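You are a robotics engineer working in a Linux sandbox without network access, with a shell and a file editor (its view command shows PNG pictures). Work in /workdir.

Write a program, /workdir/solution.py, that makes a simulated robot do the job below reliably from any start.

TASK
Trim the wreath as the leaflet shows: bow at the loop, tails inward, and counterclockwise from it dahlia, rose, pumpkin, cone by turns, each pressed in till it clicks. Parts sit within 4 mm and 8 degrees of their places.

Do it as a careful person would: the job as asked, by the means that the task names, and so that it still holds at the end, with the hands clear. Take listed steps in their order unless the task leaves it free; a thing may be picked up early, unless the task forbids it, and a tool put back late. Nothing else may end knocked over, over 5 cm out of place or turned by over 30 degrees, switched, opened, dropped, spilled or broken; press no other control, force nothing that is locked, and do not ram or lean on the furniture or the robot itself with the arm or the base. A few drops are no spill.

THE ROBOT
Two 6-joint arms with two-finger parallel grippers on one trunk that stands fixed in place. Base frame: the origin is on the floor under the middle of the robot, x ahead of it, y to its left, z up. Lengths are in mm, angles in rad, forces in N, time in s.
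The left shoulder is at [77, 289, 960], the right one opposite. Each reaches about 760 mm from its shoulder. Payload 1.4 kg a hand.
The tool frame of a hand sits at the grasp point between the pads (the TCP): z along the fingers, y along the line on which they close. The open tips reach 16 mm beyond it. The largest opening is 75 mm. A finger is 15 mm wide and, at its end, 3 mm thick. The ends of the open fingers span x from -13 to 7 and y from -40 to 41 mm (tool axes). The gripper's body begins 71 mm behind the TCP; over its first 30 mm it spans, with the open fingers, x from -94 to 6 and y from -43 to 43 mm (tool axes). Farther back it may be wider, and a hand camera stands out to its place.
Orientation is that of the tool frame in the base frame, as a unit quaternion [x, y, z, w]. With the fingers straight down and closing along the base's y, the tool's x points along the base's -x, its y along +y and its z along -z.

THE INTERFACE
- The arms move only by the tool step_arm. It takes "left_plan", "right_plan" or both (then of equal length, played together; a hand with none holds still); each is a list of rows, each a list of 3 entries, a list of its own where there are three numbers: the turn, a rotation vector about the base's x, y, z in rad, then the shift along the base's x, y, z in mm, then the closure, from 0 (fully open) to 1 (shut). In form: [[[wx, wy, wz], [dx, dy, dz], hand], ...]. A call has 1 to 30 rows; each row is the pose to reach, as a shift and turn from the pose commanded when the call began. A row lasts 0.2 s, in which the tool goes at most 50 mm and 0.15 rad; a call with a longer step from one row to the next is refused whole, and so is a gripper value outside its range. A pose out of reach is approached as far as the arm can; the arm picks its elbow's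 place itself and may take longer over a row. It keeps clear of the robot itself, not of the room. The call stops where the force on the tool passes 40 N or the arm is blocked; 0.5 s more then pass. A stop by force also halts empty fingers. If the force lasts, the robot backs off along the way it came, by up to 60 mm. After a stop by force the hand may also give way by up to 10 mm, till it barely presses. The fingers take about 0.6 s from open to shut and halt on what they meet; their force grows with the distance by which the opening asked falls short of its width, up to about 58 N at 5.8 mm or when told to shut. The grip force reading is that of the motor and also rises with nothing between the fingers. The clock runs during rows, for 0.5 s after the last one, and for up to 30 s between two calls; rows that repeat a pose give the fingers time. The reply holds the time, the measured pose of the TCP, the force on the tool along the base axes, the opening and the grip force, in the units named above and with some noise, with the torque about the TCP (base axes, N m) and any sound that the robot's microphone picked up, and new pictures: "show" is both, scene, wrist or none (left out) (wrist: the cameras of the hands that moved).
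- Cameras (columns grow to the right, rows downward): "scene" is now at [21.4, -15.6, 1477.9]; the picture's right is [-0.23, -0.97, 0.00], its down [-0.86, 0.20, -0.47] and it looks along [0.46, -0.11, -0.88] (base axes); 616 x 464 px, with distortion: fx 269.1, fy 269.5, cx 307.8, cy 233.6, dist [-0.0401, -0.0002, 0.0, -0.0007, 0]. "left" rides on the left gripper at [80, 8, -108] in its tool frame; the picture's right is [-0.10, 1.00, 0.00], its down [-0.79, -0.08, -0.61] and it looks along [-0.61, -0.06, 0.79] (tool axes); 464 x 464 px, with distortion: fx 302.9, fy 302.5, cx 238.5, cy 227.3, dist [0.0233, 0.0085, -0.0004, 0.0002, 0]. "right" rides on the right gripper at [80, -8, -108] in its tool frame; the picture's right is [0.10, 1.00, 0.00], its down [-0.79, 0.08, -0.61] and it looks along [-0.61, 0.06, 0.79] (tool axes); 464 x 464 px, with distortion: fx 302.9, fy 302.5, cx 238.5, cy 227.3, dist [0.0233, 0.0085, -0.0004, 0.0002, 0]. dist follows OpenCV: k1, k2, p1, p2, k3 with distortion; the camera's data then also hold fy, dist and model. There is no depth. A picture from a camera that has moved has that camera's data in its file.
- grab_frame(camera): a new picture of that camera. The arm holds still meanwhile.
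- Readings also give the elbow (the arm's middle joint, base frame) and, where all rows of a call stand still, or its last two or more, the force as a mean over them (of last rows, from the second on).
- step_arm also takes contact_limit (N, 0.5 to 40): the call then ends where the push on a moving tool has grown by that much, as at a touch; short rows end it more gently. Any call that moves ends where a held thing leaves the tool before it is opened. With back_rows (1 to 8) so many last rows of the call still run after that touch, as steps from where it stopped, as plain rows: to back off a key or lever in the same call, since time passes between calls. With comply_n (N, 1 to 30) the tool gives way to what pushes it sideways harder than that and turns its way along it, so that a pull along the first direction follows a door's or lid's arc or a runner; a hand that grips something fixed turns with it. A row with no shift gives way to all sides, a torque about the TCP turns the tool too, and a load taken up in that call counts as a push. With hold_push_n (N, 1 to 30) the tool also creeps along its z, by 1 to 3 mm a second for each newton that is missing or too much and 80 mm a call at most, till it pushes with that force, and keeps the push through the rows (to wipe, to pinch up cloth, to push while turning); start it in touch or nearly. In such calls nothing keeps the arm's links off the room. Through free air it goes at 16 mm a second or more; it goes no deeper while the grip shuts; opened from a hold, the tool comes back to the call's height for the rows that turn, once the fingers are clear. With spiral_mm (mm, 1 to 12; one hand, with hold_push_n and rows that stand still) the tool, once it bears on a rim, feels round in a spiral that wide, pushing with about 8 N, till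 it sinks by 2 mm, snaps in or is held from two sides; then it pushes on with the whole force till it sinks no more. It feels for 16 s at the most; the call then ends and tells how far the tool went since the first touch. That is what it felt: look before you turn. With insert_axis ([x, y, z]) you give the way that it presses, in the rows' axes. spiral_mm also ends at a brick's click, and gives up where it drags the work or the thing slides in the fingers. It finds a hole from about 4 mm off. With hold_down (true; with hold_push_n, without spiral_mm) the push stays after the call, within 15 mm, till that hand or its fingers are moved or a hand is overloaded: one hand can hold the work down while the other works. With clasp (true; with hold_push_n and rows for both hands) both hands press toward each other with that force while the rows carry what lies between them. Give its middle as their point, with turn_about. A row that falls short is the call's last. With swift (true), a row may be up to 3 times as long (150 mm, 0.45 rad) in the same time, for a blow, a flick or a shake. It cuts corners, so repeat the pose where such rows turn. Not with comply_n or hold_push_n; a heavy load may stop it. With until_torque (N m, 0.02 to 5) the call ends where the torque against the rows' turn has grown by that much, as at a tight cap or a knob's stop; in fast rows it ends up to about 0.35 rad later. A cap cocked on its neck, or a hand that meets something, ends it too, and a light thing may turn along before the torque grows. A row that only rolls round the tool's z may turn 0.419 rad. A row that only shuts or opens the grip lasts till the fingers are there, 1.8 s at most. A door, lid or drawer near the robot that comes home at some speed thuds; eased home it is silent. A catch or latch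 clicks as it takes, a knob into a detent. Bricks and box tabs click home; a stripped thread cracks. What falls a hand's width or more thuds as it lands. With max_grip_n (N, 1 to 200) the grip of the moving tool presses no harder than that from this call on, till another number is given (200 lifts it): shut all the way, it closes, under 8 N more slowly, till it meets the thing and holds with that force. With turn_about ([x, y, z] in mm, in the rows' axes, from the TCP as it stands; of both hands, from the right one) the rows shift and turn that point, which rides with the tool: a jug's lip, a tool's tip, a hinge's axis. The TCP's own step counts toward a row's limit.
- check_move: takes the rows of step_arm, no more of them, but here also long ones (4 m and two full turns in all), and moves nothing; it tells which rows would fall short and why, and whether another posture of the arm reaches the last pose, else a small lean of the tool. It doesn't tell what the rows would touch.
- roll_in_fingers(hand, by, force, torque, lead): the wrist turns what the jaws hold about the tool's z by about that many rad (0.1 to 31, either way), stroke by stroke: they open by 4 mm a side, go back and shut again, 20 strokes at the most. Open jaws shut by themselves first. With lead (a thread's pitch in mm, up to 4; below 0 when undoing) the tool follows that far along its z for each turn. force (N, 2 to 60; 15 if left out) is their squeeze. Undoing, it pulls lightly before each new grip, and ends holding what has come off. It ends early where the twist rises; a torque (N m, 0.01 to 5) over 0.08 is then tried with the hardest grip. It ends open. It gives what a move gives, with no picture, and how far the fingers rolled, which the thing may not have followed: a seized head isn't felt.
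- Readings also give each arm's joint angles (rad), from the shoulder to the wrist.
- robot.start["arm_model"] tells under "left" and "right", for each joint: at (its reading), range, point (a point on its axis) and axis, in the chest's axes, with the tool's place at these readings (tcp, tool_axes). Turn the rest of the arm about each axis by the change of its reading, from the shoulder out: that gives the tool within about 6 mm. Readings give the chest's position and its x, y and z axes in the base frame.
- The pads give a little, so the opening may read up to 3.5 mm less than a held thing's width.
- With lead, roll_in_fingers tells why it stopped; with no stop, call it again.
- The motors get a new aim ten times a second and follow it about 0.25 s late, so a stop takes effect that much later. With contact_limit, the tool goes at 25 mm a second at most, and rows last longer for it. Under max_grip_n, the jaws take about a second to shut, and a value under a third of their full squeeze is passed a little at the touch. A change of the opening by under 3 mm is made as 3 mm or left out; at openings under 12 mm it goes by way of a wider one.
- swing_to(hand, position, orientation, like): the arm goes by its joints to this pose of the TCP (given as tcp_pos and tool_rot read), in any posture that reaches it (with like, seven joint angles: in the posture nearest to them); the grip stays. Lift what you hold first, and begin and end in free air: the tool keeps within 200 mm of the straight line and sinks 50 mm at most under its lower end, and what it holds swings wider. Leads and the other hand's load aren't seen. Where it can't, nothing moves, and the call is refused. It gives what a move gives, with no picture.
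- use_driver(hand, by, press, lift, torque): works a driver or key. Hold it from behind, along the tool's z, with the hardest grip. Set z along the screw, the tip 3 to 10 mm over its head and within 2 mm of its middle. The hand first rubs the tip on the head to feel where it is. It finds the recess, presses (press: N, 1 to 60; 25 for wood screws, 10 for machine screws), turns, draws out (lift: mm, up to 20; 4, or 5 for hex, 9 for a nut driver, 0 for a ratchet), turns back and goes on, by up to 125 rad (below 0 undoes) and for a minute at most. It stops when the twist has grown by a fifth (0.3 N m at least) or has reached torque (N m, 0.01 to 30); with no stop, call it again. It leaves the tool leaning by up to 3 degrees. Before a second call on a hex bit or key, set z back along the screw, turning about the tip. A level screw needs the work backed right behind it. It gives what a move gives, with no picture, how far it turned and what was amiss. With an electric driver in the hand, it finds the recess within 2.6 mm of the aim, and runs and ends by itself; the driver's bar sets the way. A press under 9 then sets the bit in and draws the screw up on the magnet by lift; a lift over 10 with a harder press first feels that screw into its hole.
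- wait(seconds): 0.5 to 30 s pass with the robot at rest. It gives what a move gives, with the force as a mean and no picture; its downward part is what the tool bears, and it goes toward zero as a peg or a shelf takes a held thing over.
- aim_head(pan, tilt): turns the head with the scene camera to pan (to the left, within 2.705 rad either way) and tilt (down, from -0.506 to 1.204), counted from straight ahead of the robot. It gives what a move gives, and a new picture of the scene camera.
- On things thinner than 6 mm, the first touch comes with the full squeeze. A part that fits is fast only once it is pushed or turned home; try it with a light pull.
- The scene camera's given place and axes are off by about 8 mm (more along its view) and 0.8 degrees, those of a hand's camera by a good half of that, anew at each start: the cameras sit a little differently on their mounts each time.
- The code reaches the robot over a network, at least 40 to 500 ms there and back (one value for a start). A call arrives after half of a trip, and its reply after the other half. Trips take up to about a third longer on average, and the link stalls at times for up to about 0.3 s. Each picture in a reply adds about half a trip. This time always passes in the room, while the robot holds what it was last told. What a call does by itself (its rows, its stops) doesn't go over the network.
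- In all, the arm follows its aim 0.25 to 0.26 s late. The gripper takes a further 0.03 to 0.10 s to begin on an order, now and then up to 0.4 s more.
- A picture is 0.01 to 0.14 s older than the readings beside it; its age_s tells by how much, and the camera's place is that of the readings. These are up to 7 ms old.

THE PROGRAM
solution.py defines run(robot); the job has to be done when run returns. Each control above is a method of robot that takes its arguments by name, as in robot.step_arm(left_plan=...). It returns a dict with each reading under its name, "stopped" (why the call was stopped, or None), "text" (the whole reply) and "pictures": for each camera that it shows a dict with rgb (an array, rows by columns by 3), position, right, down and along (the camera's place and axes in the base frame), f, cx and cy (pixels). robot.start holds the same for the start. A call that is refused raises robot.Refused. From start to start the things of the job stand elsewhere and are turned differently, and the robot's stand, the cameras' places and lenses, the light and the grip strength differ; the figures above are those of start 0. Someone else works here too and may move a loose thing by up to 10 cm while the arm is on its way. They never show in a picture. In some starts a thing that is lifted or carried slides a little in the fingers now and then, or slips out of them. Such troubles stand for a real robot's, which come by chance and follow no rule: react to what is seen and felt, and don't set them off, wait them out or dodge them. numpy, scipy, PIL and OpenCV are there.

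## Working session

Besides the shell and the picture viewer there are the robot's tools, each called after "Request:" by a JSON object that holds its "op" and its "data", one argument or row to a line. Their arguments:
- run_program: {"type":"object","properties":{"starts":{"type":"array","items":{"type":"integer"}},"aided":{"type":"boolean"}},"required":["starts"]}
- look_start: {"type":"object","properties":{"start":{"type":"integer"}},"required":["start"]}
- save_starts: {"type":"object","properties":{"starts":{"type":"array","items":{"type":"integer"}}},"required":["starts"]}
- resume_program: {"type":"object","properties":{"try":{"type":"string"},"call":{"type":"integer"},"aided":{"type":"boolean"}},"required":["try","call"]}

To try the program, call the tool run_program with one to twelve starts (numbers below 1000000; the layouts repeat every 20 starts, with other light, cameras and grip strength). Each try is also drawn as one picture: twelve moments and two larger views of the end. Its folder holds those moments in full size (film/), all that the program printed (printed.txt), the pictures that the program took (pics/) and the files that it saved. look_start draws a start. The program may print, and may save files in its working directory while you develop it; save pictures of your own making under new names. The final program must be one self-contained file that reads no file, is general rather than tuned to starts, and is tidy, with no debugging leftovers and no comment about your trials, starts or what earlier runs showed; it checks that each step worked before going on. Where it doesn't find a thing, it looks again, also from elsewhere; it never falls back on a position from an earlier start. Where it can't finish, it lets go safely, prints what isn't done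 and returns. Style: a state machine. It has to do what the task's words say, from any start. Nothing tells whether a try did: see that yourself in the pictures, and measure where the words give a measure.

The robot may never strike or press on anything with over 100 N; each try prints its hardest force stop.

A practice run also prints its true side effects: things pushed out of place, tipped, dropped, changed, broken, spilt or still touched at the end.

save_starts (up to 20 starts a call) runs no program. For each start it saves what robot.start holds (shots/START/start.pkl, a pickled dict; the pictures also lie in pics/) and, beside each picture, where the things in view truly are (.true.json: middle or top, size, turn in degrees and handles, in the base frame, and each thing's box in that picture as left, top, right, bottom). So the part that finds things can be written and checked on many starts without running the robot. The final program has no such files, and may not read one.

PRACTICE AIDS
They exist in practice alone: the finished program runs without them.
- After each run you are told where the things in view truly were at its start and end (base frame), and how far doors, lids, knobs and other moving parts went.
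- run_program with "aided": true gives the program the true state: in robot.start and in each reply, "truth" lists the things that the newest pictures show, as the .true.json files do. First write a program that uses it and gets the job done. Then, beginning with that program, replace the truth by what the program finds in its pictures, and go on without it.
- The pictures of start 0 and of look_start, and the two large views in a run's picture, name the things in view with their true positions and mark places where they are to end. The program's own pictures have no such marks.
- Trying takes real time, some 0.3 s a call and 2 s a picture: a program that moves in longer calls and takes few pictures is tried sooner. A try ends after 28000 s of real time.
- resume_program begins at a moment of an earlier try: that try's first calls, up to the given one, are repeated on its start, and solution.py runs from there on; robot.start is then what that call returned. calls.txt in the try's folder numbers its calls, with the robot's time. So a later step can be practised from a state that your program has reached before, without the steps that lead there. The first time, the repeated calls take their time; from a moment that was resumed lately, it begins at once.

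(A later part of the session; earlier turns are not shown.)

```bash
cd /workdir; cat src/h_space.py src/i_pilot.py src/k_eyes.py src/k_spot.py
```

```text
# ---------------------------------------------------------------- free space

CLUTTER_Z = 822.0
BATCH = 100
PLATE_MIDDLE, PLATE_HALF = np.array([50.0, 0.0, 750.0]), np.array([122.0, 412.0, 144.0])
FINGER_SECTIONS = np.array([[16, -6, 6, 2.5], [0, -20, 7, 6], [-20, -38, 8, 11], [-40, -57, 9, 20],
                            [-50, -88, 10, 24], [-66, -92, 11, 24]], float)


def finger_spheres():
    spheres = []
    for z in (14.5, 10.5, 6, 1, -5, -12, -20, -30, -42, -57):
        low, high, thick = (np.interp(-z, -FINGER_SECTIONS[:, 0], column) for column in FINGER_SECTIONS.T[1:])
        count = 2 + int((high - low - thick) / max(6.0, 1.1 * thick))
        spheres += [(x, thick / 2, z, thick / 2) for x in np.linspace(low + thick / 2, high - thick / 2, count)]
    return np.array(spheres)


FINGER = finger_spheres()
PALM = np.array([(x, y, -75, 16) for x in (-80, -56, -32, -8) for y in (-28, 0, 28)]
                + [(-44, 0, z, 33) for z in (-100, -125, -150)]
                + [(-85, 0, -97, 20), (88, 0, -118, 19), (55, 0, -117, 14), (30, 0, -117, 14), (5, 0, -117, 14)], float)


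def hand_spheres(opening, load=None):
    """Centres and radii of spheres that fill a hand and what it holds, in the tool's frame."""
    spheres = np.vstack([FINGER, FINGER * [1, -1, 1, 1], PALM])
    if load is not None:
        centres, radii = load.kind.spheres()
        spheres = np.vstack([spheres, np.c_[load.pose.place(centres), radii]])
    slides = np.zeros((len(spheres), 3))
    slides[:2 * len(FINGER), 1] = np.repeat([0.5, -0.5], len(FINGER))
    return spheres[:, :3] + np.multiply.outer(opening, slides), spheres[:, 3]


def link_spheres(hand, q):
    """Centres and radii of spheres that fill the arm behind the hand."""
    shoulder, elbow, wrist, flange = np.moveaxis(forward(hand, q)[1], -2, 0)
    across = np.cross(UP, wrist - arm_base(hand))
    motor = flange + 62.0 * unit(np.cross(flange - wrist, across))
    centres = [flange, motor, wrist, elbow, (shoulder + elbow) / 2] + [wrist + s * (elbow - wrist) for s in (.25, .5, .75)]
    return np.stack(centres, -2), np.array([45.0, 42.0, 64.0, 66.0, 50.0, 52.0, 52.0, 52.0])


def arm_spheres(model, q, opening, load=None):
    centres, radii = hand_spheres(opening, load)
    links, link_radii = link_spheres(model.hand, q)
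    return np.concatenate([model.tool(q).place(centres), links], -2), np.r_[radii, link_radii]


def sphere_gaps(centres, radii, others, other_radii):
    """The smallest gap between two sets of spheres."""
    if centres.ndim > others.ndim and len(centres) > BATCH:
        return np.concatenate([sphere_gaps(some, radii, others, other_radii) for some in np.array_split(centres, 2)])
    square = ((centres ** 2).sum(-1)[..., :, None] + (others ** 2).sum(-1)[..., None, :]
              - 2 * centres @ np.swapaxes(others, -1, -2))
    return (np.sqrt(np.maximum(square, 0)) - radii[:, None] - other_radii).min((-1, -2))


def own_arm_gap(hand, q, centres, radii):
    """Between the palm, as part of an arm's spheres, and the foot and upper link of that arm."""
    palm = slice(2 * len(FINGER), 2 * len(FINGER) + len(PALM))
    shoulder, elbow = np.moveaxis(forward(hand, q)[1], -2, 0)[:2]
    links = np.stack([shoulder - 60 * UP, shoulder, shoulder + (elbow - shoulder) / 3], -2)
    return sphere_gaps(centres[..., palm, :], radii[palm], links, np.array([72.0, 72.0, 60.0]))


def plate_distance(points):
    """To the robot's own plate and the space under it."""
    return box_distance(points - PLATE_MIDDLE, PLATE_HALF)


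def room_distance(room, points):
    """To the wall, the leaflet, the robot's own plate and whatever stands on the next table."""
    x, y = np.moveaxis(in_plan(room.leaflet, points[..., :2]), -1, 0)
    rise, z = unit(LEAFLET_RISE), points[..., 2] - TABLE_Z
    leaflet = np.maximum.reduce([z * rise[0] - x * rise[2], np.abs(y) - LEAFLET_WIDTH / 2, z - LEAFLET_RISE[2]]) - 12
    neighbour = np.maximum(room.left - points[..., 1], z - 170)
    return np.minimum.reduce([points[..., 1] - room.wall, leaflet, neighbour, plate_distance(points)])


def table_distance(room, points):
    """To the table and the boards on it."""
    xy, z = points[..., :2], points[..., 2]
    block = np.maximum(box_distance(in_plan(room.block, xy), BLOCK_HALF[:2] + 3), z - TABLE_Z - 2 * BLOCK_HALF[2])
    boards = [np.maximum(board.outline(in_plan(board.where, xy)), z - BOARD_Z) for board in room.boards]
    return np.minimum.reduce([z - TABLE_Z, block, *boards])


def parts_distance(parts, points):
    flat = points.reshape(-1, 3)
    distance = np.full(len(flat), 99.0)
    low = np.flatnonzero(flat[:, 2] < CLUTTER_Z + 40)
    x, y = flat[low, :2].T
    for part in parts:
        close = low[(np.abs(x - part.middle[0]) < 80) & (np.abs(y - part.middle[1]) < 80)]
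        distance[close] = np.minimum(distance[close], part.distance(flat[close]))
    return distance.reshape(points.shape[:-1])
# ---------------------------------------------------------------- finding ways and viewpoints

REST = np.array([0.0, -0.25, 1.65, 0.2, np.pi / 2, 0.0])


def grid_of(*axes):
    return [values.ravel() for values in np.meshgrid(*axes, indexing="ij")]


def in_open_view(local):
    """Whether points in a hand camera's axes fall into the picture and clear of the open hand."""
    x, y = np.moveaxis(local[..., :2] / np.maximum(local[..., 2:], 1e-3), -1, 0)
    return (np.abs(x) < 0.68) & (y > -0.68) & ((y < -0.16) | ((np.abs(x) < 0.18) & (y < 0.3)))


class Pilot:
    """Moves the arms through the free air above the things on the table."""

    def __init__(self, body):
        self.body = body
        self.room = None
        self.loads = dict.fromkeys(HANDS)

    def spheres(self, hand, q=None, opening=None):
        return arm_spheres(self.body.models[hand], self.body.q(hand) if q is None else q,
                           self.body.width(hand) if opening is None else opening, self.loads[hand])

    def air(self, hand, q, opening=None, mind_other=True):
        """The room that an arm has at these joint angles."""
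        if q.ndim > 1 and len(q) > 4 * BATCH:
            return np.concatenate([self.air(hand, some, opening, mind_other) for some in np.array_split(q, 2)])
        centres, radii = self.spheres(hand, q, opening)
        distance = np.minimum(centres[..., 2] - CLUTTER_Z, room_distance(self.room, centres))
        room = np.minimum((distance - radii).min(-1), own_arm_gap(hand, q, centres, radii))
        if mind_other:
            room = np.minimum(room, sphere_gaps(centres, radii, *self.spheres(OTHER[hand])))
        return room

    def _free(self, hand, start, goal, margin):
        """Whether the straight way in joint space keeps the margin, or at least what its ends have."""
        shares = np.linspace(0, 1, 3 + int(np.abs(goal - start).max() / 0.045))[:, None]
        room = self.air(hand, start + shares * (goal - start))
        along = np.abs(goal - start).max() * shares[:, 0]
        needed = np.minimum.reduce([room[0] - 2 + 40 * along, room[-1] - 2 + 40 * along[::-1], np.full(len(room), margin)])
        return (room >= needed).all()

    def way(self, hand, goal, margin=12.0):
        """The joint angles at the ends and corners of a free way to the goal, or None.

        Short steps into roomier air branch out from both ends, till two branches see each other.
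        """
        trees = [[self.body.q(hand)]], [[goal]]
        pair, random = [tree[0] for tree in trees], np.random.default_rng(0)
        for attempt in range(240):
            if pair and self._free(hand, pair[0][-1], pair[1][-1], margin):
                return self._shortened(hand, pair[0] + pair[1][::-1], margin)
            mine, theirs = trees if attempt % 2 else trees[::-1]
            branch, pair = mine[int(len(mine) * random.uniform() ** 0.5)], None
            stops = branch[-1] + random.uniform(0.02, 0.35, (32, 1)) * random.normal(size=(32, 6))
            stops = np.clip(stops, JOINT_LOW + 0.02, JOINT_HIGH - 0.02)
            worth = np.minimum(self.air(hand, stops), 30.0 + attempt) - 25 * norm(stops - theirs[0][0])
            for stop in stops[np.argsort(-worth)[:3]]:
                if self.air(hand, stop) > min(margin, self.air(hand, branch[-1])) and self._free(hand, branch[-1], stop, margin):
                    mine.append(branch + [stop])
                    pair = [mine[-1], min(theirs, key=lambda other: norm(other[-1] - stop))][::1 if attempt % 2 else -1]
                    break
        return None

    def _shortened(self, hand, stops, margin):
        way, here = stops[:1], 0
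        while here < len(stops) - 1:
            here = next(far for far in range(len(stops) - 1, here, -1)
                        if far == here + 1 or self._free(hand, stops[here], stops[far], margin))
            way.append(stops[here])
        return way

    def travel(self, hand, goal):
        """Goes to these joint angles; tells whether it got there."""
        if joint_room(goal) < -0.03 or self.air(hand, goal, mind_other=False) < -3:
            return False
        for within in (12.0, 25.0):
            way = self.way(hand, goal)
            if way is None or any(self.body.follow(hand, [b], start=a) for a, b in zip(way, way[1:])):
                return False
            self.body.still(hand)
            shift, swing = self.body.tool(hand).gap(self.body.models[hand].tool(goal))
            if shift < within and swing < 0.09:
                return True
        return False

    def rest(self, hand):
        if np.abs(self.body.q(hand) - REST).max() < 0.06:
            return True
        return self.travel(hand, REST) if self.room else not self.body.follow(hand, [REST])

    def viewpoints(self, hand, target, distances, margin=12.0, mind_other=True):
        """Joint angles and camera poses from which the open hand's camera sees a point."""
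        model = self.body.models[hand]
        swing, lean, roll, distance, drop = grid_of(rad(np.arange(-90, 91, 18)), rad(np.arange(-20, 81, 10)),
                                                    rad(np.arange(-90, 91, 30)), distances, [0.42, 0.2])
        rot = leaning(outward(hand, target) + swing, lean, roll)
        mount = model.mount()
        sight = unit(np.c_[0 * drop, -drop, 1 + 0 * drop]) * distance[:, None]
        tools = Pose(target - apply(rot, mount.place(sight)), rot)
        q = model.joints(tools)
        good = np.flatnonzero((joint_room(q) > 0.03) & (stretch(q) < 0.75) & (tools.pos[:, 2] > CLUTTER_Z))
        good = good[self.air(hand, q[good], mind_other=mind_other) > margin]
        return q[good], tools[good] @ mount
# ---------------------------------------------------------------- looking round

def table_colour(views, ring):
    """The colour that the table inside the ring has in these pictures of one camera."""
    points = lift(ring.where[:2] + np.array(list(itertools.product(range(-40, 41, 20), repeat=2))), TABLE_Z)
    colours = []
    for view in views:
        shown = view.inside(view.project(points), 3) & ((view.camera == "scene") | in_open_view(view.pose.local(points)))
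        colours.append(sample(view.rgb, view.project(points))[shown])
    return np.median(np.vstack(colours), 0)


def trued_pose(view, pixels, points):
    """The pose near the given one from which the head's camera shows these points at these pixels."""
    doubt = np.r_[rad([0.8] * 3), [8.0] * 3]

    def seen(step):
        return view.pixels(view.pose.nudged(step * doubt).local(points)).ravel()
    slopes = np.stack([seen(step) - seen(0 * step) for step in np.eye(6)], 1)
    step = np.linalg.solve(slopes.T @ slopes + np.eye(6), slopes.T @ (pixels.ravel() - seen(np.zeros(6))))
    return view.pose.nudged(step * doubt)


def spread_out(q, count, first):
    """Indices of joint angles that lie far apart, from the first on and in an order that keeps the way short."""
    weighted = q * [1.5, 1.5, 1.5, 1.0, 1.2, 0.6]
    chosen = [first]
    while len(chosen) < min(count, len(q)):
        chosen.append(norm(weighted[:, None] - weighted[chosen]).min(1).argmax())
    tour = [chosen.pop(0)]
    while chosen:
        tour.append(chosen.pop(np.abs(q[chosen] - q[tour[-1]]).max(1).argmin()))
    return tour


def calibration_tour(pilot, hand):
    """Joint angles from which a hand's camera sees the ring from all sides, and the rack on its side."""
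    ring = pilot.room.ring
    q, cameras = pilot.viewpoints(hand, ring.pose().pos, [230.0, 290.0, 350.0], margin=35)
    seen = in_open_view(cameras.local(ring.holes())).sum(1)
    steep = unit(cameras.pos - ring.pose().pos)[:, 2]
    good = (seen >= 8) & (steep > 0.4)
    tour = list(q[good][spread_out(q[good], 7, (seen + 8 * steep)[good].argmax())]) if good.any() else []
    for rack in pilot.room.racks:
        if (rack.where[1] - ring.where[1]) * HANDS[hand] > 0:
            for end in rack.pose().place([[-90.0, 0, 0], [90.0, 0, 0]]):
                q, cameras = pilot.viewpoints(hand, end, [230.0, 290.0], margin=25)
                seen = sum(worth * in_open_view(cameras.local(board.holes())).sum(1) for board, worth in ((rack, 1.3), (ring, 0.3)))
                tour += [q[(seen + 8 * unit(cameras.pos - end)[:, 2]).argmax()]] if len(q) else []
    return tour


def search_tour(pilot, hand):
    """Joint angles for steep looks over a hand's half of the table."""
    room, tour = pilot.room, []
    edge = room.left if HANDS[hand] > 0 else room.wall
    for share, ahead in ((0.8, -170), (0.8, 0), (0.8, 170), (0.4, 200), (0.4, 0), (0.4, -170), (0, -170), (0, 0), (0, 170)):
        target = lift(room.ring.where[:2] + [ahead, share * (edge - room.ring.where[1])], TABLE_Z)
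        q, cameras = pilot.viewpoints(hand, target, [270.0, 330.0])
        tour += [q[(unit(cameras.pos - target)[:, 2] - 0.1 * norm(q - REST)).argmax()]] if len(q) else []
    return tour


def hidden_cost(planner, cameras, point):
    """How nearly the boards and other parts stand between these cameras and a point."""
    lines = point + unit(cameras - point)[:, None] * np.arange(32.0, 130.0, 8.0)[:, None]
    gaps = np.minimum(table_distance(planner.room, lines), parts_distance(planner.placed() + planner.loose, lines))
    return np.clip(1 - gaps.min(1) / 16, 0, 2)


def close_views(planner, hand, point):
    """Joint angles for four slanted looks at a point of the table; the first two lie far apart."""
    q, cameras = planner.pilot.viewpoints(hand, point, [165.0, 215.0, 275.0])
    if not len(q):
        raise Setback("a part lies beyond the cameras' reach")
    directions = unit(cameras.pos - point)
    costs = ((np.arcsin(directions[:, 2]) - rad(35)) / rad(30)) ** 2 + 2 * hidden_cost(planner, cameras.pos, point)
    costs += 0.15 * norm(q - REST) + stretch(q) + (norm(cameras.pos - point) / 250) ** 4
    order = np.argsort(costs)
    best = order[np.unique(np.round(directions[order] * 8), axis=0, return_index=True)[1]]
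    apart = np.minimum(angle_between(directions[best, None], directions[best]), rad(75)) / rad(22)
    pairs = costs[best, None] + costs[best] - apart
    chosen = list(np.unravel_index(pairs.argmin(), pairs.shape))
    for more in range(2):
        chosen.append((costs[best] - apart[chosen].min(0)).argmin())
    return q[best[chosen]]


def side_view(pilot, hand, sights):
    """Joint angles from which the other hand's camera sees the stem of what this hand holds from a new side, or None."""
    tool = pilot.body.tool(hand)
    part = pilot.loads[hand].on(tool)
    stem = part.pose.place(np.outer([0.0, 10.0, 20.0], UP))
    q, cameras = pilot.viewpoints(OTHER[hand], stem[2], [150.0, 185.0], margin=15)
    directions = unit(cameras.pos - stem[1])
    taken = unit(tool.place([sight.camera.pos for sight in sights]) - stem[1])
    costs = 2 * ((directions @ np.vstack([taken, part.axis]).T) ** 2).sum(1) + 0.1 * norm(q - REST) + stretch(q)
    best = np.argsort(costs)[:300]
    lines = (stem[:, None] + directions[best, None, None] * np.arange(6.0, 100.0, 6.0)[:, None]).reshape(len(best), -1, 3)
    centres, radii = hand_spheres(pilot.body.width(hand))
    gaps = sphere_gaps(lines, np.zeros(lines.shape[1]), tool.place(centres), radii)
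    return q[best[(costs[best] + np.clip(1 - gaps / 6, 0, 2)).argmin()]] if len(q) else None


def hole_view(planner, hand, tool, hole):
    """Joint angles near a tool's pose over a hole, from which its camera sees the hole past what it holds."""
    pilot, model = planner.pilot, planner.body.models[hand]
    back, rise, nod = grid_of(np.arange(-40.0, 81.0, 20.0), np.arange(0.0, 41.0, 20.0), rad(np.arange(-40, 41, 10)))
    rot = tool.rot @ axis_turn(1, nod)
    ahead = unit(np.cross(tool.rot[:, 1], UP))
    tools = lifted(Pose(tool.pos - np.outer(back, ahead), rot), planner.body.width(hand), pilot.loads[hand])
    tools = tools.shifted(np.outer(rise, UP))
    q, cameras = model.joints(tools), tools @ model.mount()
    local = cameras.local(hole[None])[:, 0]
    lines = hole + unit(cameras.pos - hole)[:, None] * np.arange(20.0, 140.0, 6.0)[:, None]
    centres, radii = pilot.spheres(hand, q)
    gaps = np.minimum(sphere_gaps(lines, np.zeros(lines.shape[1]), centres, radii), parts_distance(planner.placed(), lines).min(1))
    costs = norm(q - model.joints(tool)) + 2 * (1 - unit(cameras.pos - hole)[:, 2]) + 3 * np.clip(1 - gaps / 14, 0, 1)
    costs += 20 * np.maximum(np.abs(local[:, :2]).max(1) / np.maximum(local[:, 2], 1) - 0.55, 0)
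    return q[np.where((joint_room(q) > 0) & (pilot.air(hand, q) > 2), costs, np.inf).argmin()]
# ---------------------------------------------------------------- spotting parts from afar

SPOT_Z = 770.0
LOOP = np.array([186.0, 0.0, -10.0])


@dataclass(eq=False)
class Spot:
    """Where a part seems to be, and how much the place looks like it."""
    part: Part
    score: float


def likely_part(view, kind, xy, sockets):
    """A part that shows at this place of the plan: upright in a hole if there is one, else on the table."""
    pixel = view.project(lift([xy], SPOT_Z))
    misses = norm(sockets[:, :2] - view.at_height(pixel, BOARD_Z - RACK_DEPTH + kind.waist)[0, :2])
    if kind.round and misses.min() < 11:
        return Part(kind, Pose(sockets[misses.argmin()] - RACK_DEPTH * UP, np.eye(3)))
    return Part(kind, Pose(view.at_height(pixel, TABLE_Z + 26)[0] - kind.waist * UP, np.eye(3)))


def disc_mean(plan, radius):
    kernel = disc(int(radius / CELL)).astype(np.float32)
    return cv2.filter2D(plan.astype(np.float32), -1, kernel / kernel.sum())


def speckle(image):
    """How much the brightness of plain grey pixels varies in every direction, as among a rose's petals."""
    smooth = blur(image, 0.5)
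    plain = (np.ptp(smooth, axis=2) < 0.085 * (smooth.sum(2) + 0.06)) & (smooth[..., 1] > 0.33)
    plain = cv2.erode(plain.astype(np.float32), np.ones((3, 3), np.uint8))
    light = np.log(smooth.mean(2) + 0.05)
    slopes = [np.tanh(slope / 0.08) * plain for slope in np.gradient(light - cv2.medianBlur(light, 5))]
    xx, xy, yy = (blur(a * b, 2.6) for a, b in itertools.combinations_with_replacement(slopes, 2))
    return np.sqrt(np.maximum((xx + yy) / 2 - np.hypot((xx - yy) / 2, xy), 0))


def kind_plans(view, white):
    """For each kind, a plan of the table that nears 1 where the picture has a blob like it."""
    image = view.rgb.astype(np.float32) / np.float32(white)
    top = from_above(view, image, SPOT_Z)
    maps = {name: np.clip(2 * sure - 1, 0, 1) for name, sure in colour_maps(top).items()}
    plans = {kind: disc_mean(maps[kind.colour], 16) - 0.8 * np.maximum(disc_mean(maps[kind.colour], 44) - 0.25, 0)
             for kind in (DAHLIA, PUMPKIN, CONE)}
    coloured = disc_mean(np.maximum.reduce([maps[kind.colour] for kind in plans]), 34)
    plans[ROSE] = 2.4 * disc_mean(from_above(view, speckle(image), SPOT_Z), 14) - 0.2 - np.maximum(coloured - 0.1, 0)
    plans[BOW] = 2 * disc_mean(maps["red"] * soft(top[..., 2] / (top[..., 0] + 0.02) - 0.33, 0.12), 44)
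    return plans


def spot_parts(view, white, room, sockets, known):
    """Blobs that look like parts, apart from the known ones."""
    plans = kind_plans(view, white)
    rays = lift(GRID, SPOT_Z) - view.pose.pos
    free = (GRID[..., 0] > room.front - 10) & (GRID[..., 1] > room.wall) & (GRID[..., 1] < room.left)
    free &= view.inside(view.project(lift(GRID, SPOT_Z)), 4)
    for back in (0.0, 0.05, 0.1, 0.2, 0.3):
        x, y = np.moveaxis(in_plan(room.leaflet, GRID - back * rays[..., :2]), -1, 0)
        free &= (np.abs(y) > LEAFLET_WIDTH / 2 + 14) | (x < -6 - back * rays[..., 2] * LEAFLET_RISE[0] / LEAFLET_RISE[2])
    taken = [part.pose.place(height * UP) for part in known for height in (25.0, part.kind.corners[:, 2].max() - 10)]
    for place in view.at_height(view.project([room.ring.pose().place(LOOP), *taken]), SPOT_Z):
        free &= norm(GRID - place[:2]) > 28
    on_ring = Ring.outline(GRID - room.ring.where[:2]) < 8
    spots = []
    for kind in (BOW, PUMPKIN, DAHLIA, CONE, ROSE):
        plan = blur(plans[kind].astype(np.float32), 1.5) * free
        tops = np.argwhere((plan > 0.3) & (plan == cv2.dilate(plan, disc(10))))
        for index in sorted(map(tuple, tops), key=lambda index: -plan[index]):
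            if free[index] and (kind is not DAHLIA or plans[BOW][index] < 0.35):
                spots.append(Spot(likely_part(view, kind, GRID[index], sockets), plan[index] - 0.15 * on_ring[index]))
                free &= (norm(GRID - GRID[index]) > 26) | (plan[index] < 0.45)
    return spots
```

```bash
cd /workdir; cat src/l_plans.py src/m_insert.py
```

```text
# ---------------------------------------------------------------- choosing grips, seats and passes

ROUNDABOUT = rad(np.arange(0, 360, 10))
PASS_COST = 1.0
PASS_Z = 905.0
FINGER_END = np.array([5.0, 0.0, 16.0])


@dataclass
class Grips:
    """Ways to grip a kind of part: the tool's poses in the part's frame and the widths that the fingers read.

    Grips of a family differ only by a turn about the stem of a round part. Only the firm ones can press it in.
    """
    tools: Pose
    widths: np.ndarray
    families: np.ndarray
    firm: np.ndarray
    costs: np.ndarray

    def held(self, kind, index):
        return Part(kind, self.tools[index].inverse())


@functools.cache
def grips_of(kind):
    if kind.round:
        holds = [(kind.waist * UP, ROUNDABOUT, kind.width, max(5.0, 38.0 - kind.waist), True, 0.0),
                 (13.5 * UP, ROUNDABOUT, 15.0, 11.0, False, 0.3)]
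    else:
        holds = [(kind.waist * UP, rad([90, 270]), kind.width, 9.0, True, 0.0),
                 (13.5 * UP, ROUNDABOUT[::3], 15.0, 11.0, False, 0.3),
                 ([-41.0, 0.0, 23.7], rad([0, 180]), 53.0, 9.0, True, 0.3),
                 ([0.0, 35.0, 32.0], rad([90, 270]), 37.0, 8.0, False, 0.3),
                 ([0.0, -35.0, 32.0], rad([90, 270]), 37.0, 8.0, False, 0.3)]
    columns = []
    for number, (point, yaws, width, depth, firm, cost) in enumerate(holds):
        yaw, lean = grid_of(yaws, np.arange(-180, 180, 5))
        rot = leaning(yaw, rad(lean))
        tools = Pose(point - depth * rot[..., 2], rot)
        centres, radii = hand_spheres(width + 8)
        clear = (kind.distance(tools.place(centres)) - radii).min(1) > 0
        family = 1000 * number + lean + (0 if kind.round else 10000 * yaw)
        columns.append([np.broadcast_to(column, clear.shape + np.shape(column)[1:])[clear]
                        for column in (tools.pos, rot, width, family, firm, cost)])
    pos, rot, widths, families, firm, costs = map(np.concatenate, zip(*columns))
    return Grips(Pose(pos, rot), widths, np.unique(families, return_inverse=True)[1], firm, costs)


def way_up(tools, loaded=False):
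    """The direction in which a hand rises: a little back if it leans far, and along its fingers' faces if it is empty."""
    closing, along = tools.rot[..., 1], tools.rot[..., 2]
    direction = UP - 0.35 * soft(angle_between(along, -UP) - rad(46), rad(15))[..., None] * along
    return unit(direction if loaded else direction - (direction * closing).sum(-1, keepdims=True) * closing)


def lifted(tools, opening, load=None):
    """These poses, raised till the hand is in the free air."""
    centres, radii = hand_spheres(opening, load)
    rise = np.maximum(CLUTTER_Z + 14 - (tools.place(centres)[..., 2] - radii).min(-1), 0)
    direction = way_up(tools, load is not None)
    return tools.shifted(direction * (rise / direction[..., 2])[..., None])


def backed(tools, distance):
    return tools.shifted(-distance * tools.rot[..., 2])


def tightness(gap):
    return np.exp(-np.maximum(gap, -30) / 3.0)


@dataclass
class Grasp:
    """A planned pose of a hand, how far it opens there and how it then holds the part."""
    hand: str
    tool: Pose
    opening: float
    width: float
    held: Part
    cost: float


class Planner:
    """Rates poses of the hands among the things on the table; a lower cost is better."""

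    def __init__(self, pilot):
        self.pilot, self.body, self.room = pilot, pilot.body, pilot.room
        self.filled = set()
        self.loose = []

    def placed(self):
        return [seated(self.room.ring, hole) for hole in sorted(self.filled)]

    def free_holes(self, kind):
        return [hole for hole, due in enumerate(HOLE_KINDS) if due is kind and hole not in self.filled]

    def is_placed(self, part):
        """Whether a part that was found is really one of those that are in."""
        return any(norm((part.middle - other.middle)[:2]) < 22 for other in self.placed())

    def hole_of(self, part):
        """The hole in which a loose part stands as it should, or None."""
        for hole in self.free_holes(part.kind):
            seat = seated(self.room.ring, hole)
            askew = angle_between(part.axis, UP) if part.kind.round else part.pose.gap(seat.pose)[1]
            if norm(part.middle - seat.middle) < 9 and askew < rad(10 if part.kind.round else 6):
                return hole
        return None

    def sockets(self):
        free = np.delete(self.room.ring.holes(), sorted(self.filled), 0)
        return np.vstack([free] + [rack.holes() for rack in self.room.racks])

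    def pose_costs(self, hand, tools, openings, rise=100.0):
        """For a hand that comes down to these poses and rises from them."""
        costs, openings = np.full(len(tools.pos), np.inf), np.broadcast_to(openings, len(tools.pos))
        good = np.flatnonzero((tools.rot[:, 2, 2] < -0.4) & (np.abs(tools.rot[:, 2, 1]) < 0.55))
        good = good[joint_room(self.body.models[hand].joints(tools[good])) > 0]
        for some in np.array_split(good, 1 + len(good) // (8 * BATCH)):
            kept, values = self._reached_costs(hand, tools[some], openings[some], rise)
            costs[some[kept]] = values
        return costs

    def _reached_costs(self, hand, tools, openings, rise):
        """The indices of the poses that are clear of all fixed things, and their costs."""
        model, good, costs = self.body.models[hand], np.arange(len(openings)), np.zeros(len(openings))
        for height in (rise, 0.0):
            q = model.joints(tools[good].shifted(height * way_up(tools[good])))
            centres, radii = arm_spheres(model, q, openings[good])
            fixed = np.minimum(room_distance(self.room, centres), np.inf if height else table_distance(self.room, centres))
            fixed = np.minimum((fixed - radii).min(1), own_arm_gap(hand, q, centres, radii))
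            costs[good] = np.maximum(costs[good], tightness(fixed) + stretch(q))
            good, centres = (values[(fixed > -1) & (joint_room(q) > 0)] for values in (good, centres))
        swept = centres[:, None] + way_up(tools[good])[:, None, None] * np.array([0.0, 12.0, 26.0])[:, None, None]
        placed, loose = ((parts_distance(parts, swept) - radii).min((1, 2)) for parts in (self.placed(), self.loose))
        return good, costs[good] + tightness(placed) + tightness(0.6 * loose + 2)

    def seat_costs(self, hand, hole, tools, widths):
        """For setting a part into a hole; a lean of about 30 degrees shows the peg and presses well."""
        ring = self.room.ring
        nearness = norm(ring.holes()[:, :2] - arm_base(OTHER[hand])[:2]) - norm(ring.holes()[:, :2] - arm_base(hand)[:2])
        better_left = 0.002 * (nearness[self.free_holes(HOLE_KINDS[hole])].max() - nearness[hole])
        lean = np.arctan2(-tools.rot[:, 2, 0], -tools.rot[:, 2, 2])
        cramped = np.minimum(tightness(self.finger_room(tools, widths) - 1), 0.5)
        awkward = (lean - rad(28)) ** 2 + 1.5 * soft(-lean - rad(12), rad(20))
        return self.pose_costs(hand, tools.shifted(5 * UP), widths + 8, 92.0) + min(better_left, 0.5) + awkward + cramped

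    @staticmethod
    def finger_room(tools, widths):
        """How far the fingertips stay above the ring."""
        lowest = -6 * np.abs(tools.rot[..., 2, 0]) - (widths / 2 + 2.5) * np.abs(tools.rot[..., 2, 1]) + 16 * tools.rot[..., 2, 2]
        return tools.pos[..., 2] + lowest - BOARD_Z

    def grip_costs(self, hand, kind):
        """For each grip, the cost of setting a part that this hand holds so into the best of its holes."""
        grips = grips_of(kind)
        best = np.full(grips.families.max() + 1, np.inf)
        for hole in self.free_holes(kind):
            tools = seated(self.room.ring, hole).pose @ grips.tools[grips.firm]
            np.minimum.at(best, grips.families[grips.firm], self.seat_costs(hand, hole, tools, grips.widths[grips.firm]))
        return best[grips.families] + grips.costs

    def best_seat(self, hand, held):
        """The cost, the hole and the part's axes there for what a hand holds."""
        options = []
        for hole in self.free_holes(held.kind):
            seat = seated(self.room.ring, hole).pose
            yaws = rad(np.arange(0, 360, 4) if held.kind.round else np.linspace(-3, 3, 5))
            rots = seat.rot @ axis_turn(2, yaws)
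            tools = Pose(seat.pos, rots) @ held.pose.inverse()
            costs = self.seat_costs(hand, hole, tools, self.body.width(hand)) + (0 if held.kind.round else 200 * yaws ** 2)
            options.append((costs.min(), hole, rots[costs.argmin()]))
        return min(options, key=lambda option: option[0])

    def best_press(self, crown, opening):
        """The hand and its pose for pressing with the fingertips on the top of a part."""
        swing, lean = grid_of(rad(np.arange(-180, 180, 15)), rad(np.arange(0, 61, 5)))
        tools = Pose(crown - apply(leaning(swing, lean), FINGER_END), leaning(swing, lean))
        costs = {hand: self.pose_costs(hand, tools, opening, 60.0) + (lean / rad(45)) ** 2 for hand in HANDS}
        hand = min(HANDS, key=lambda hand: costs[hand].min())
        return hand, tools[costs[hand].argmin()]

    def best_grasp(self, hand, part, shunned=()):
        """How a hand best takes a part from the table; a lying one may be met askew."""
        kind, grips = part.kind, grips_of(part.kind)
        upright = kind.round and angle_between(part.axis, UP) < rad(20)
        if kind.round and not upright:
            part = Part(kind, Pose(part.pose.pos, frame(part.axis, np.cross(UP, part.axis))))
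        passed = PASS_COST + min(self.grip_costs(OTHER[hand], kind).min(), PASS_COST + 0.5)
        onward = np.minimum(self.grip_costs(hand, kind), passed + grips.costs)
        skews, rolls, shorts = (([0], [0], [0.0, 3.5, 7.0]) if upright else (range(-90, 91, 15), [0], [0.0, 3.5, 8.0]) if kind.round
                                else (range(-15, 16, 15), range(-45, 46, 15), [0.0]))
        downward = (part.pose @ grips.tools).rot[:, 2, 2] < -0.1
        index, skew, roll, margin, short = grid_of(np.flatnonzero(downward & (grips.firm | (not upright))),
                                                   rad(skews), rad(rolls), [11.0, 20.0], shorts)
        least = onward[index] + (skew ** 2 + roll ** 2) / rad(35) ** 2 + short / 12 + (short / 8) ** 4
        least[~grips.firm[index] & (short > 5)] = np.inf
        best = Grasp(hand, part.pose, FULL_OPENING, kind.width, part, np.inf)
        for some in np.array_split(np.argsort(least), 1 + len(least) // (30 * BATCH)):
            if least[some[0]] >= best.cost:
                break
            tools, widths = part.pose @ grips.tools[index[some]], grips.widths[index[some]]
            rot = axis_turn(2, skew[some]) @ tools.rot @ axis_turn(0, roll[some])
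            tools = backed(Pose(backed(tools, -6.0).pos, rot), (6.0 + short - 14 * np.abs(np.sin(roll)))[some, None])
            openings = np.minimum(widths + margin[some], FULL_OPENING)
            costs = least[some] + self.pose_costs(hand, tools, openings)
            good = np.flatnonzero(costs < best.cost)
            centres, radii = hand_spheres(openings[good])
            costs[good] += tightness((part.distance(tools[good].place(centres)) - radii).min(1))
            for tool in shunned:
                costs[good] += np.exp(-(tools.gap(tool)[1] / 0.3) ** 2)[good] * (tools.gap(tool)[0] < 20)[good]
            i = costs.argmin()
            if costs[i] < best.cost:
                best = Grasp(hand, tools[i], openings[i], widths[i], part.on(tools[i].inverse()), costs[i])
        return best

    def best_pass(self, giver, held):
        """The best pass of a part to the other hand, for that hand to set it in or to pass it back; or None."""
        taker, grips, width = OTHER[giver], grips_of(held.kind), self.body.width(giver)
        options = list(itertools.islice(self.passes(giver, held, width, self.grip_costs(taker, held.kind)), 1))
        back, facing = self.grip_costs(giver, held.kind), grips.tools.rot[:, :, 2]
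        alike = facing @ (-UP if held.kind.round else facing[back.argmin()])
        for option in itertools.islice(self.passes(giver, held, width, grips.costs + np.maximum(alike + 0.3, 0)), 6):
            if any(other[1].cost < PASS_COST + back.min() + 0.9 for other in options):
                break
            grasp = option[1]
            second = next(self.passes(taker, grasp.held, grasp.width, back), None)
            grasp.cost += PASS_COST + (second[1].cost if second else 3.0)
            options.append(option)
        return min(options, key=lambda option: option[1].cost, default=None)

    def passes(self, giver, held, width, costs):
        """Passes above the ring into different grips of these costs, the best first: the giver's pose and the grasp."""
        taker, grips = OTHER[giver], grips_of(held.kind)
        index = np.flatnonzero(costs < 4)[::2 if held.kind.round else 1]
        tools, gaps = held.pose @ grips.tools, np.full(len(costs), np.inf)
        for mine, my_back, theirs, their_back in ((0, 0, 14, 0), (12, 0, 0, 0), (0, 0, 14, 12), (12, 12, 0, 0),
                                                  (0, 0, 14, 30), (12, 30, 0, 0)):
            centres, radii = hand_spheres(grips.widths[index] + theirs)
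            centres = (backed(tools[index], their_back).place(centres) + my_back * UP).astype(np.float32)
            gaps[index] = np.minimum(gaps[index], sphere_gaps(centres, radii, *map(np.float32, hand_spheres(width + mine))))
            index = index[gaps[index] > 3.5]
        costs = costs + tightness(gaps - 3)
        middle = lift(self.room.ring.where[:2], PASS_Z)
        swing, lean, roll, nearer = grid_of(rad(np.arange(-50, 51, 25)), rad(np.arange(10, 111, 20)),
                                            rad(np.arange(-120, 121, 24)), [0.0, 60.0])
        givers = Pose(middle - np.outer(nearer, [1.0, 0.0, -0.4]), leaning(outward(giver, middle) + swing, lean, roll))
        givers = givers[joint_room(self.body.models[giver].joints(backed(givers, 55))) > 0.05]
        q = self.body.models[giver].joints(givers)
        good = (joint_room(q) > 0.05) & (self.pilot.air(giver, q, mind_other=False) > 5)
        which, index = grid_of(np.flatnonzero(good), index[np.argsort(costs[index])[:120]])
        takers = givers[which] @ tools[index]
        taken, before = (self.body.models[taker].joints(backed(takers, distance)) for distance in (0, 55))
        costs = costs[index] + stretch(q[which]) + np.maximum(stretch(taken), stretch(before))
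        costs[np.minimum(joint_room(taken), joint_room(before)) < 0] = np.inf
        for attempt in range(600 if len(costs) else 0):
            i = costs.argmin()
            if np.isfinite(costs[i]) and all(self._arms_clear(giver, q[which[i]], each[i]) for each in (taken, before)):
                width = grips.widths[index[i]]
                yield givers[which[i]], Grasp(taker, takers[i], width + 14, width, grips.held(held.kind, index[i]), costs[i])
                costs[tools.gap(tools[index[i]])[1][index] < 0.4] = np.inf
            costs[i] = np.inf

    def _arms_clear(self, giver, q, taken):
        """Whether the taker is in the free air and each arm's links are clear of the other arm."""
        taker = OTHER[giver]
        return (self.pilot.air(taker, taken, mind_other=False) > 5
                and sphere_gaps(*link_spheres(giver, q), *self.pilot.spheres(taker, taken)) > 8
                and sphere_gaps(*link_spheres(taker, taken), *self.pilot.spheres(giver, q)) > 8)
# ---------------------------------------------------------------- putting a peg into its hole

MOST_LAG = 240.0


class Touch:
    """Brings a point of a tool down on a place and pushes there.

    The joints are soft: a push is made by aiming them beyond their place, and has to be taken back the same way.
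    """

    def __init__(self, body, hand, point, rot, place):
        self.body, self.hand, self.point, self.rot, self.place = body, hand, point, rot, place
        self.aim = None

    def offset(self):
        return self.body.tool(self.hand).place(self.point) - self.place

    def joints(self, xy, height):
        return self.body.models[self.hand].joints(Pose(self.place + lift(xy, height) - self.rot @ self.point, self.rot))

    def go(self, *path, pace=0.25):
        """Takes back any push and moves on through these joint angles."""
        path = path if self.aim is None else (self.body.q(self.hand), *path)
        start, self.aim = self.aim, None
        if self.body.follow(self.hand, path, pace=pace, rest=1, start=start):
            raise Setback(f"the {self.hand} hand was stopped at the ring")

    def push(self, force, sink):
        """Aims so much lower and pushes down lightly."""
        q, (*xy, height) = self.body.q(self.hand), self.offset()
        lower = q + self.joints(xy, height - sink) - self.joints(xy, height)
        aim = lower + force * joint_strain(self.hand, q, self.point, 0.0)
        stopped = self.body.follow(self.hand, [lower, aim], pace=0.12 + force / 100, rest=1, start=self.aim)
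        self.aim = None if stopped else aim

    def stroke(self, force, slants):
        """A hard push with the least of these slants that the arm can give.

        It eases off within the same call, as a call that ends far from its aim counts as a blocked arm.
        """
        q = self.body.q(self.hand)
        start = q if self.aim is None else self.aim
        forces, slants = grid_of(force * np.linspace(1, 0.5, 11), slants)
        aims = q + np.array([f * joint_strain(self.hand, q, self.point, slant) for f, slant in zip(forces, slants)])
        lags, swings = forward(self.hand, q)[0].gap(forward(self.hand, aims)[0])
        centres, radii = arm_spheres(self.body.models[self.hand], aims, self.body.width(self.hand))
        clear = np.minimum((plate_distance(centres) - radii).min(1), own_arm_gap(self.hand, aims, centres, radii)) > -5
        best = np.r_[((lags < MOST_LAG) & (swings < 1.2) & (joint_room(aims) > -0.05) & clear)[:-1], True].argmax()
        shares = np.r_[np.arange(1, 13) / 12, 1, 1, np.arange(9, -1, -1) / 10]
        stopped = self.body.step(self.hand, start, start + np.outer(shares, aims[best] - start))
        note("PRESS", forces[best], "slant", slants[best], "lag", lags[best], self.offset(), self.body.force(self.hand))  #dev
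        self.aim = None if stopped else start

    def press(self, forces, slants, height):
        """Pushes harder and harder, then goes to a height; tells whether something clicked."""
        clicks, start = self.body.clicks, self.offset()
        for force in forces:
            self.stroke(force, slants)
            if self.body.clicks > clicks or self.aim is None or norm((self.offset() - start)[:2]) > 8:
                break
        self.go(self.joints(start[:2], height), pace=0.5)
        return self.body.clicks > clicks


class Insertion(Touch):
    """Feels for a hole with the peg of a held part, keeping a map of where the hole may still be."""
    STEP = 0.25
    CAPTURE = 1.1

    def __init__(self, body, hand, held, rot, hole, deepest):
        super().__init__(body, hand, held.pose.pos, rot, hole)
        self.deepest = deepest
        self.touches = []
        self.places = square_grid(8.0, self.STEP)
        self.chances = sum(np.exp(-(norm(self.places) / width) ** 2 / 2) / width ** 3 for width in (1.3, 3.0))

    @property
    def surface(self):
        return np.median(self.touches) if self.touches else 0.0

    def depth(self):
        return self.surface - self.offset()[2]

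    def hover(self, xy):
        height = self.surface + (2.5 if self.touches else 3.5)
        rise = [self.joints(self.offset()[:2], self.surface + 8)] if self.depth() > -6 else []
        self.go(*rise, self.joints(xy, self.surface + 8), self.joints(xy, height))
        for attempt in range(3):
            if norm(self.offset()[:2] - xy) > 0.7 or self.offset()[2] > height + 2:
                self.go(self.joints(xy, height))

    def peck(self):
        """Sets the peg down where the hole most likely is and sinks it; tells whether it went in."""
        likely = blur(self.chances, 0.9 / self.STEP)
        onward = unit((self.place - arm_base(self.hand))[:2])
        self.hover(self.places[np.unravel_index(likely.argmax(), likely.shape)] - 0.5 * onward)
        before = self.offset()
        self.push(3.0, sink=4.0 - self.depth())
        for force in (4.5, 6.0):
            if self.depth() < 6 and (self.depth() > 2.5 or self.body.force(self.hand)[2] < 2.3):
                note("  partly", self.offset(), self.body.force(self.hand))  #dev
                self.push(force, sink=2.0)
        after = self.offset()
        note("PECK", before, after, "surface", self.surface, self.body.force(self.hand))  #dev
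        if self.depth() > 5:
            self.go(self.joints(after[:2], -self.deepest - 1))
            note("  lowered", self.offset(), "of", self.deepest)  #dev
            if self.depth() > min(7.0, self.deepest - 3):
                return True
        self.touches.append(after[2])
        slide = after[:2] - before[:2]
        along = np.clip((self.places - before[:2]) @ slide / (slide @ slide + 1e-6), 0, 1)
        passed = norm(self.places - before[:2] - along[..., None] * slide)
        self.chances *= 1 - 0.85 * np.exp(-(passed / self.CAPTURE) ** 2 / 1.4)
        return False

    def withdraw(self):
        self.go(*(self.joints(self.offset()[:2], height) for height in (10.0, 25.0)))
```

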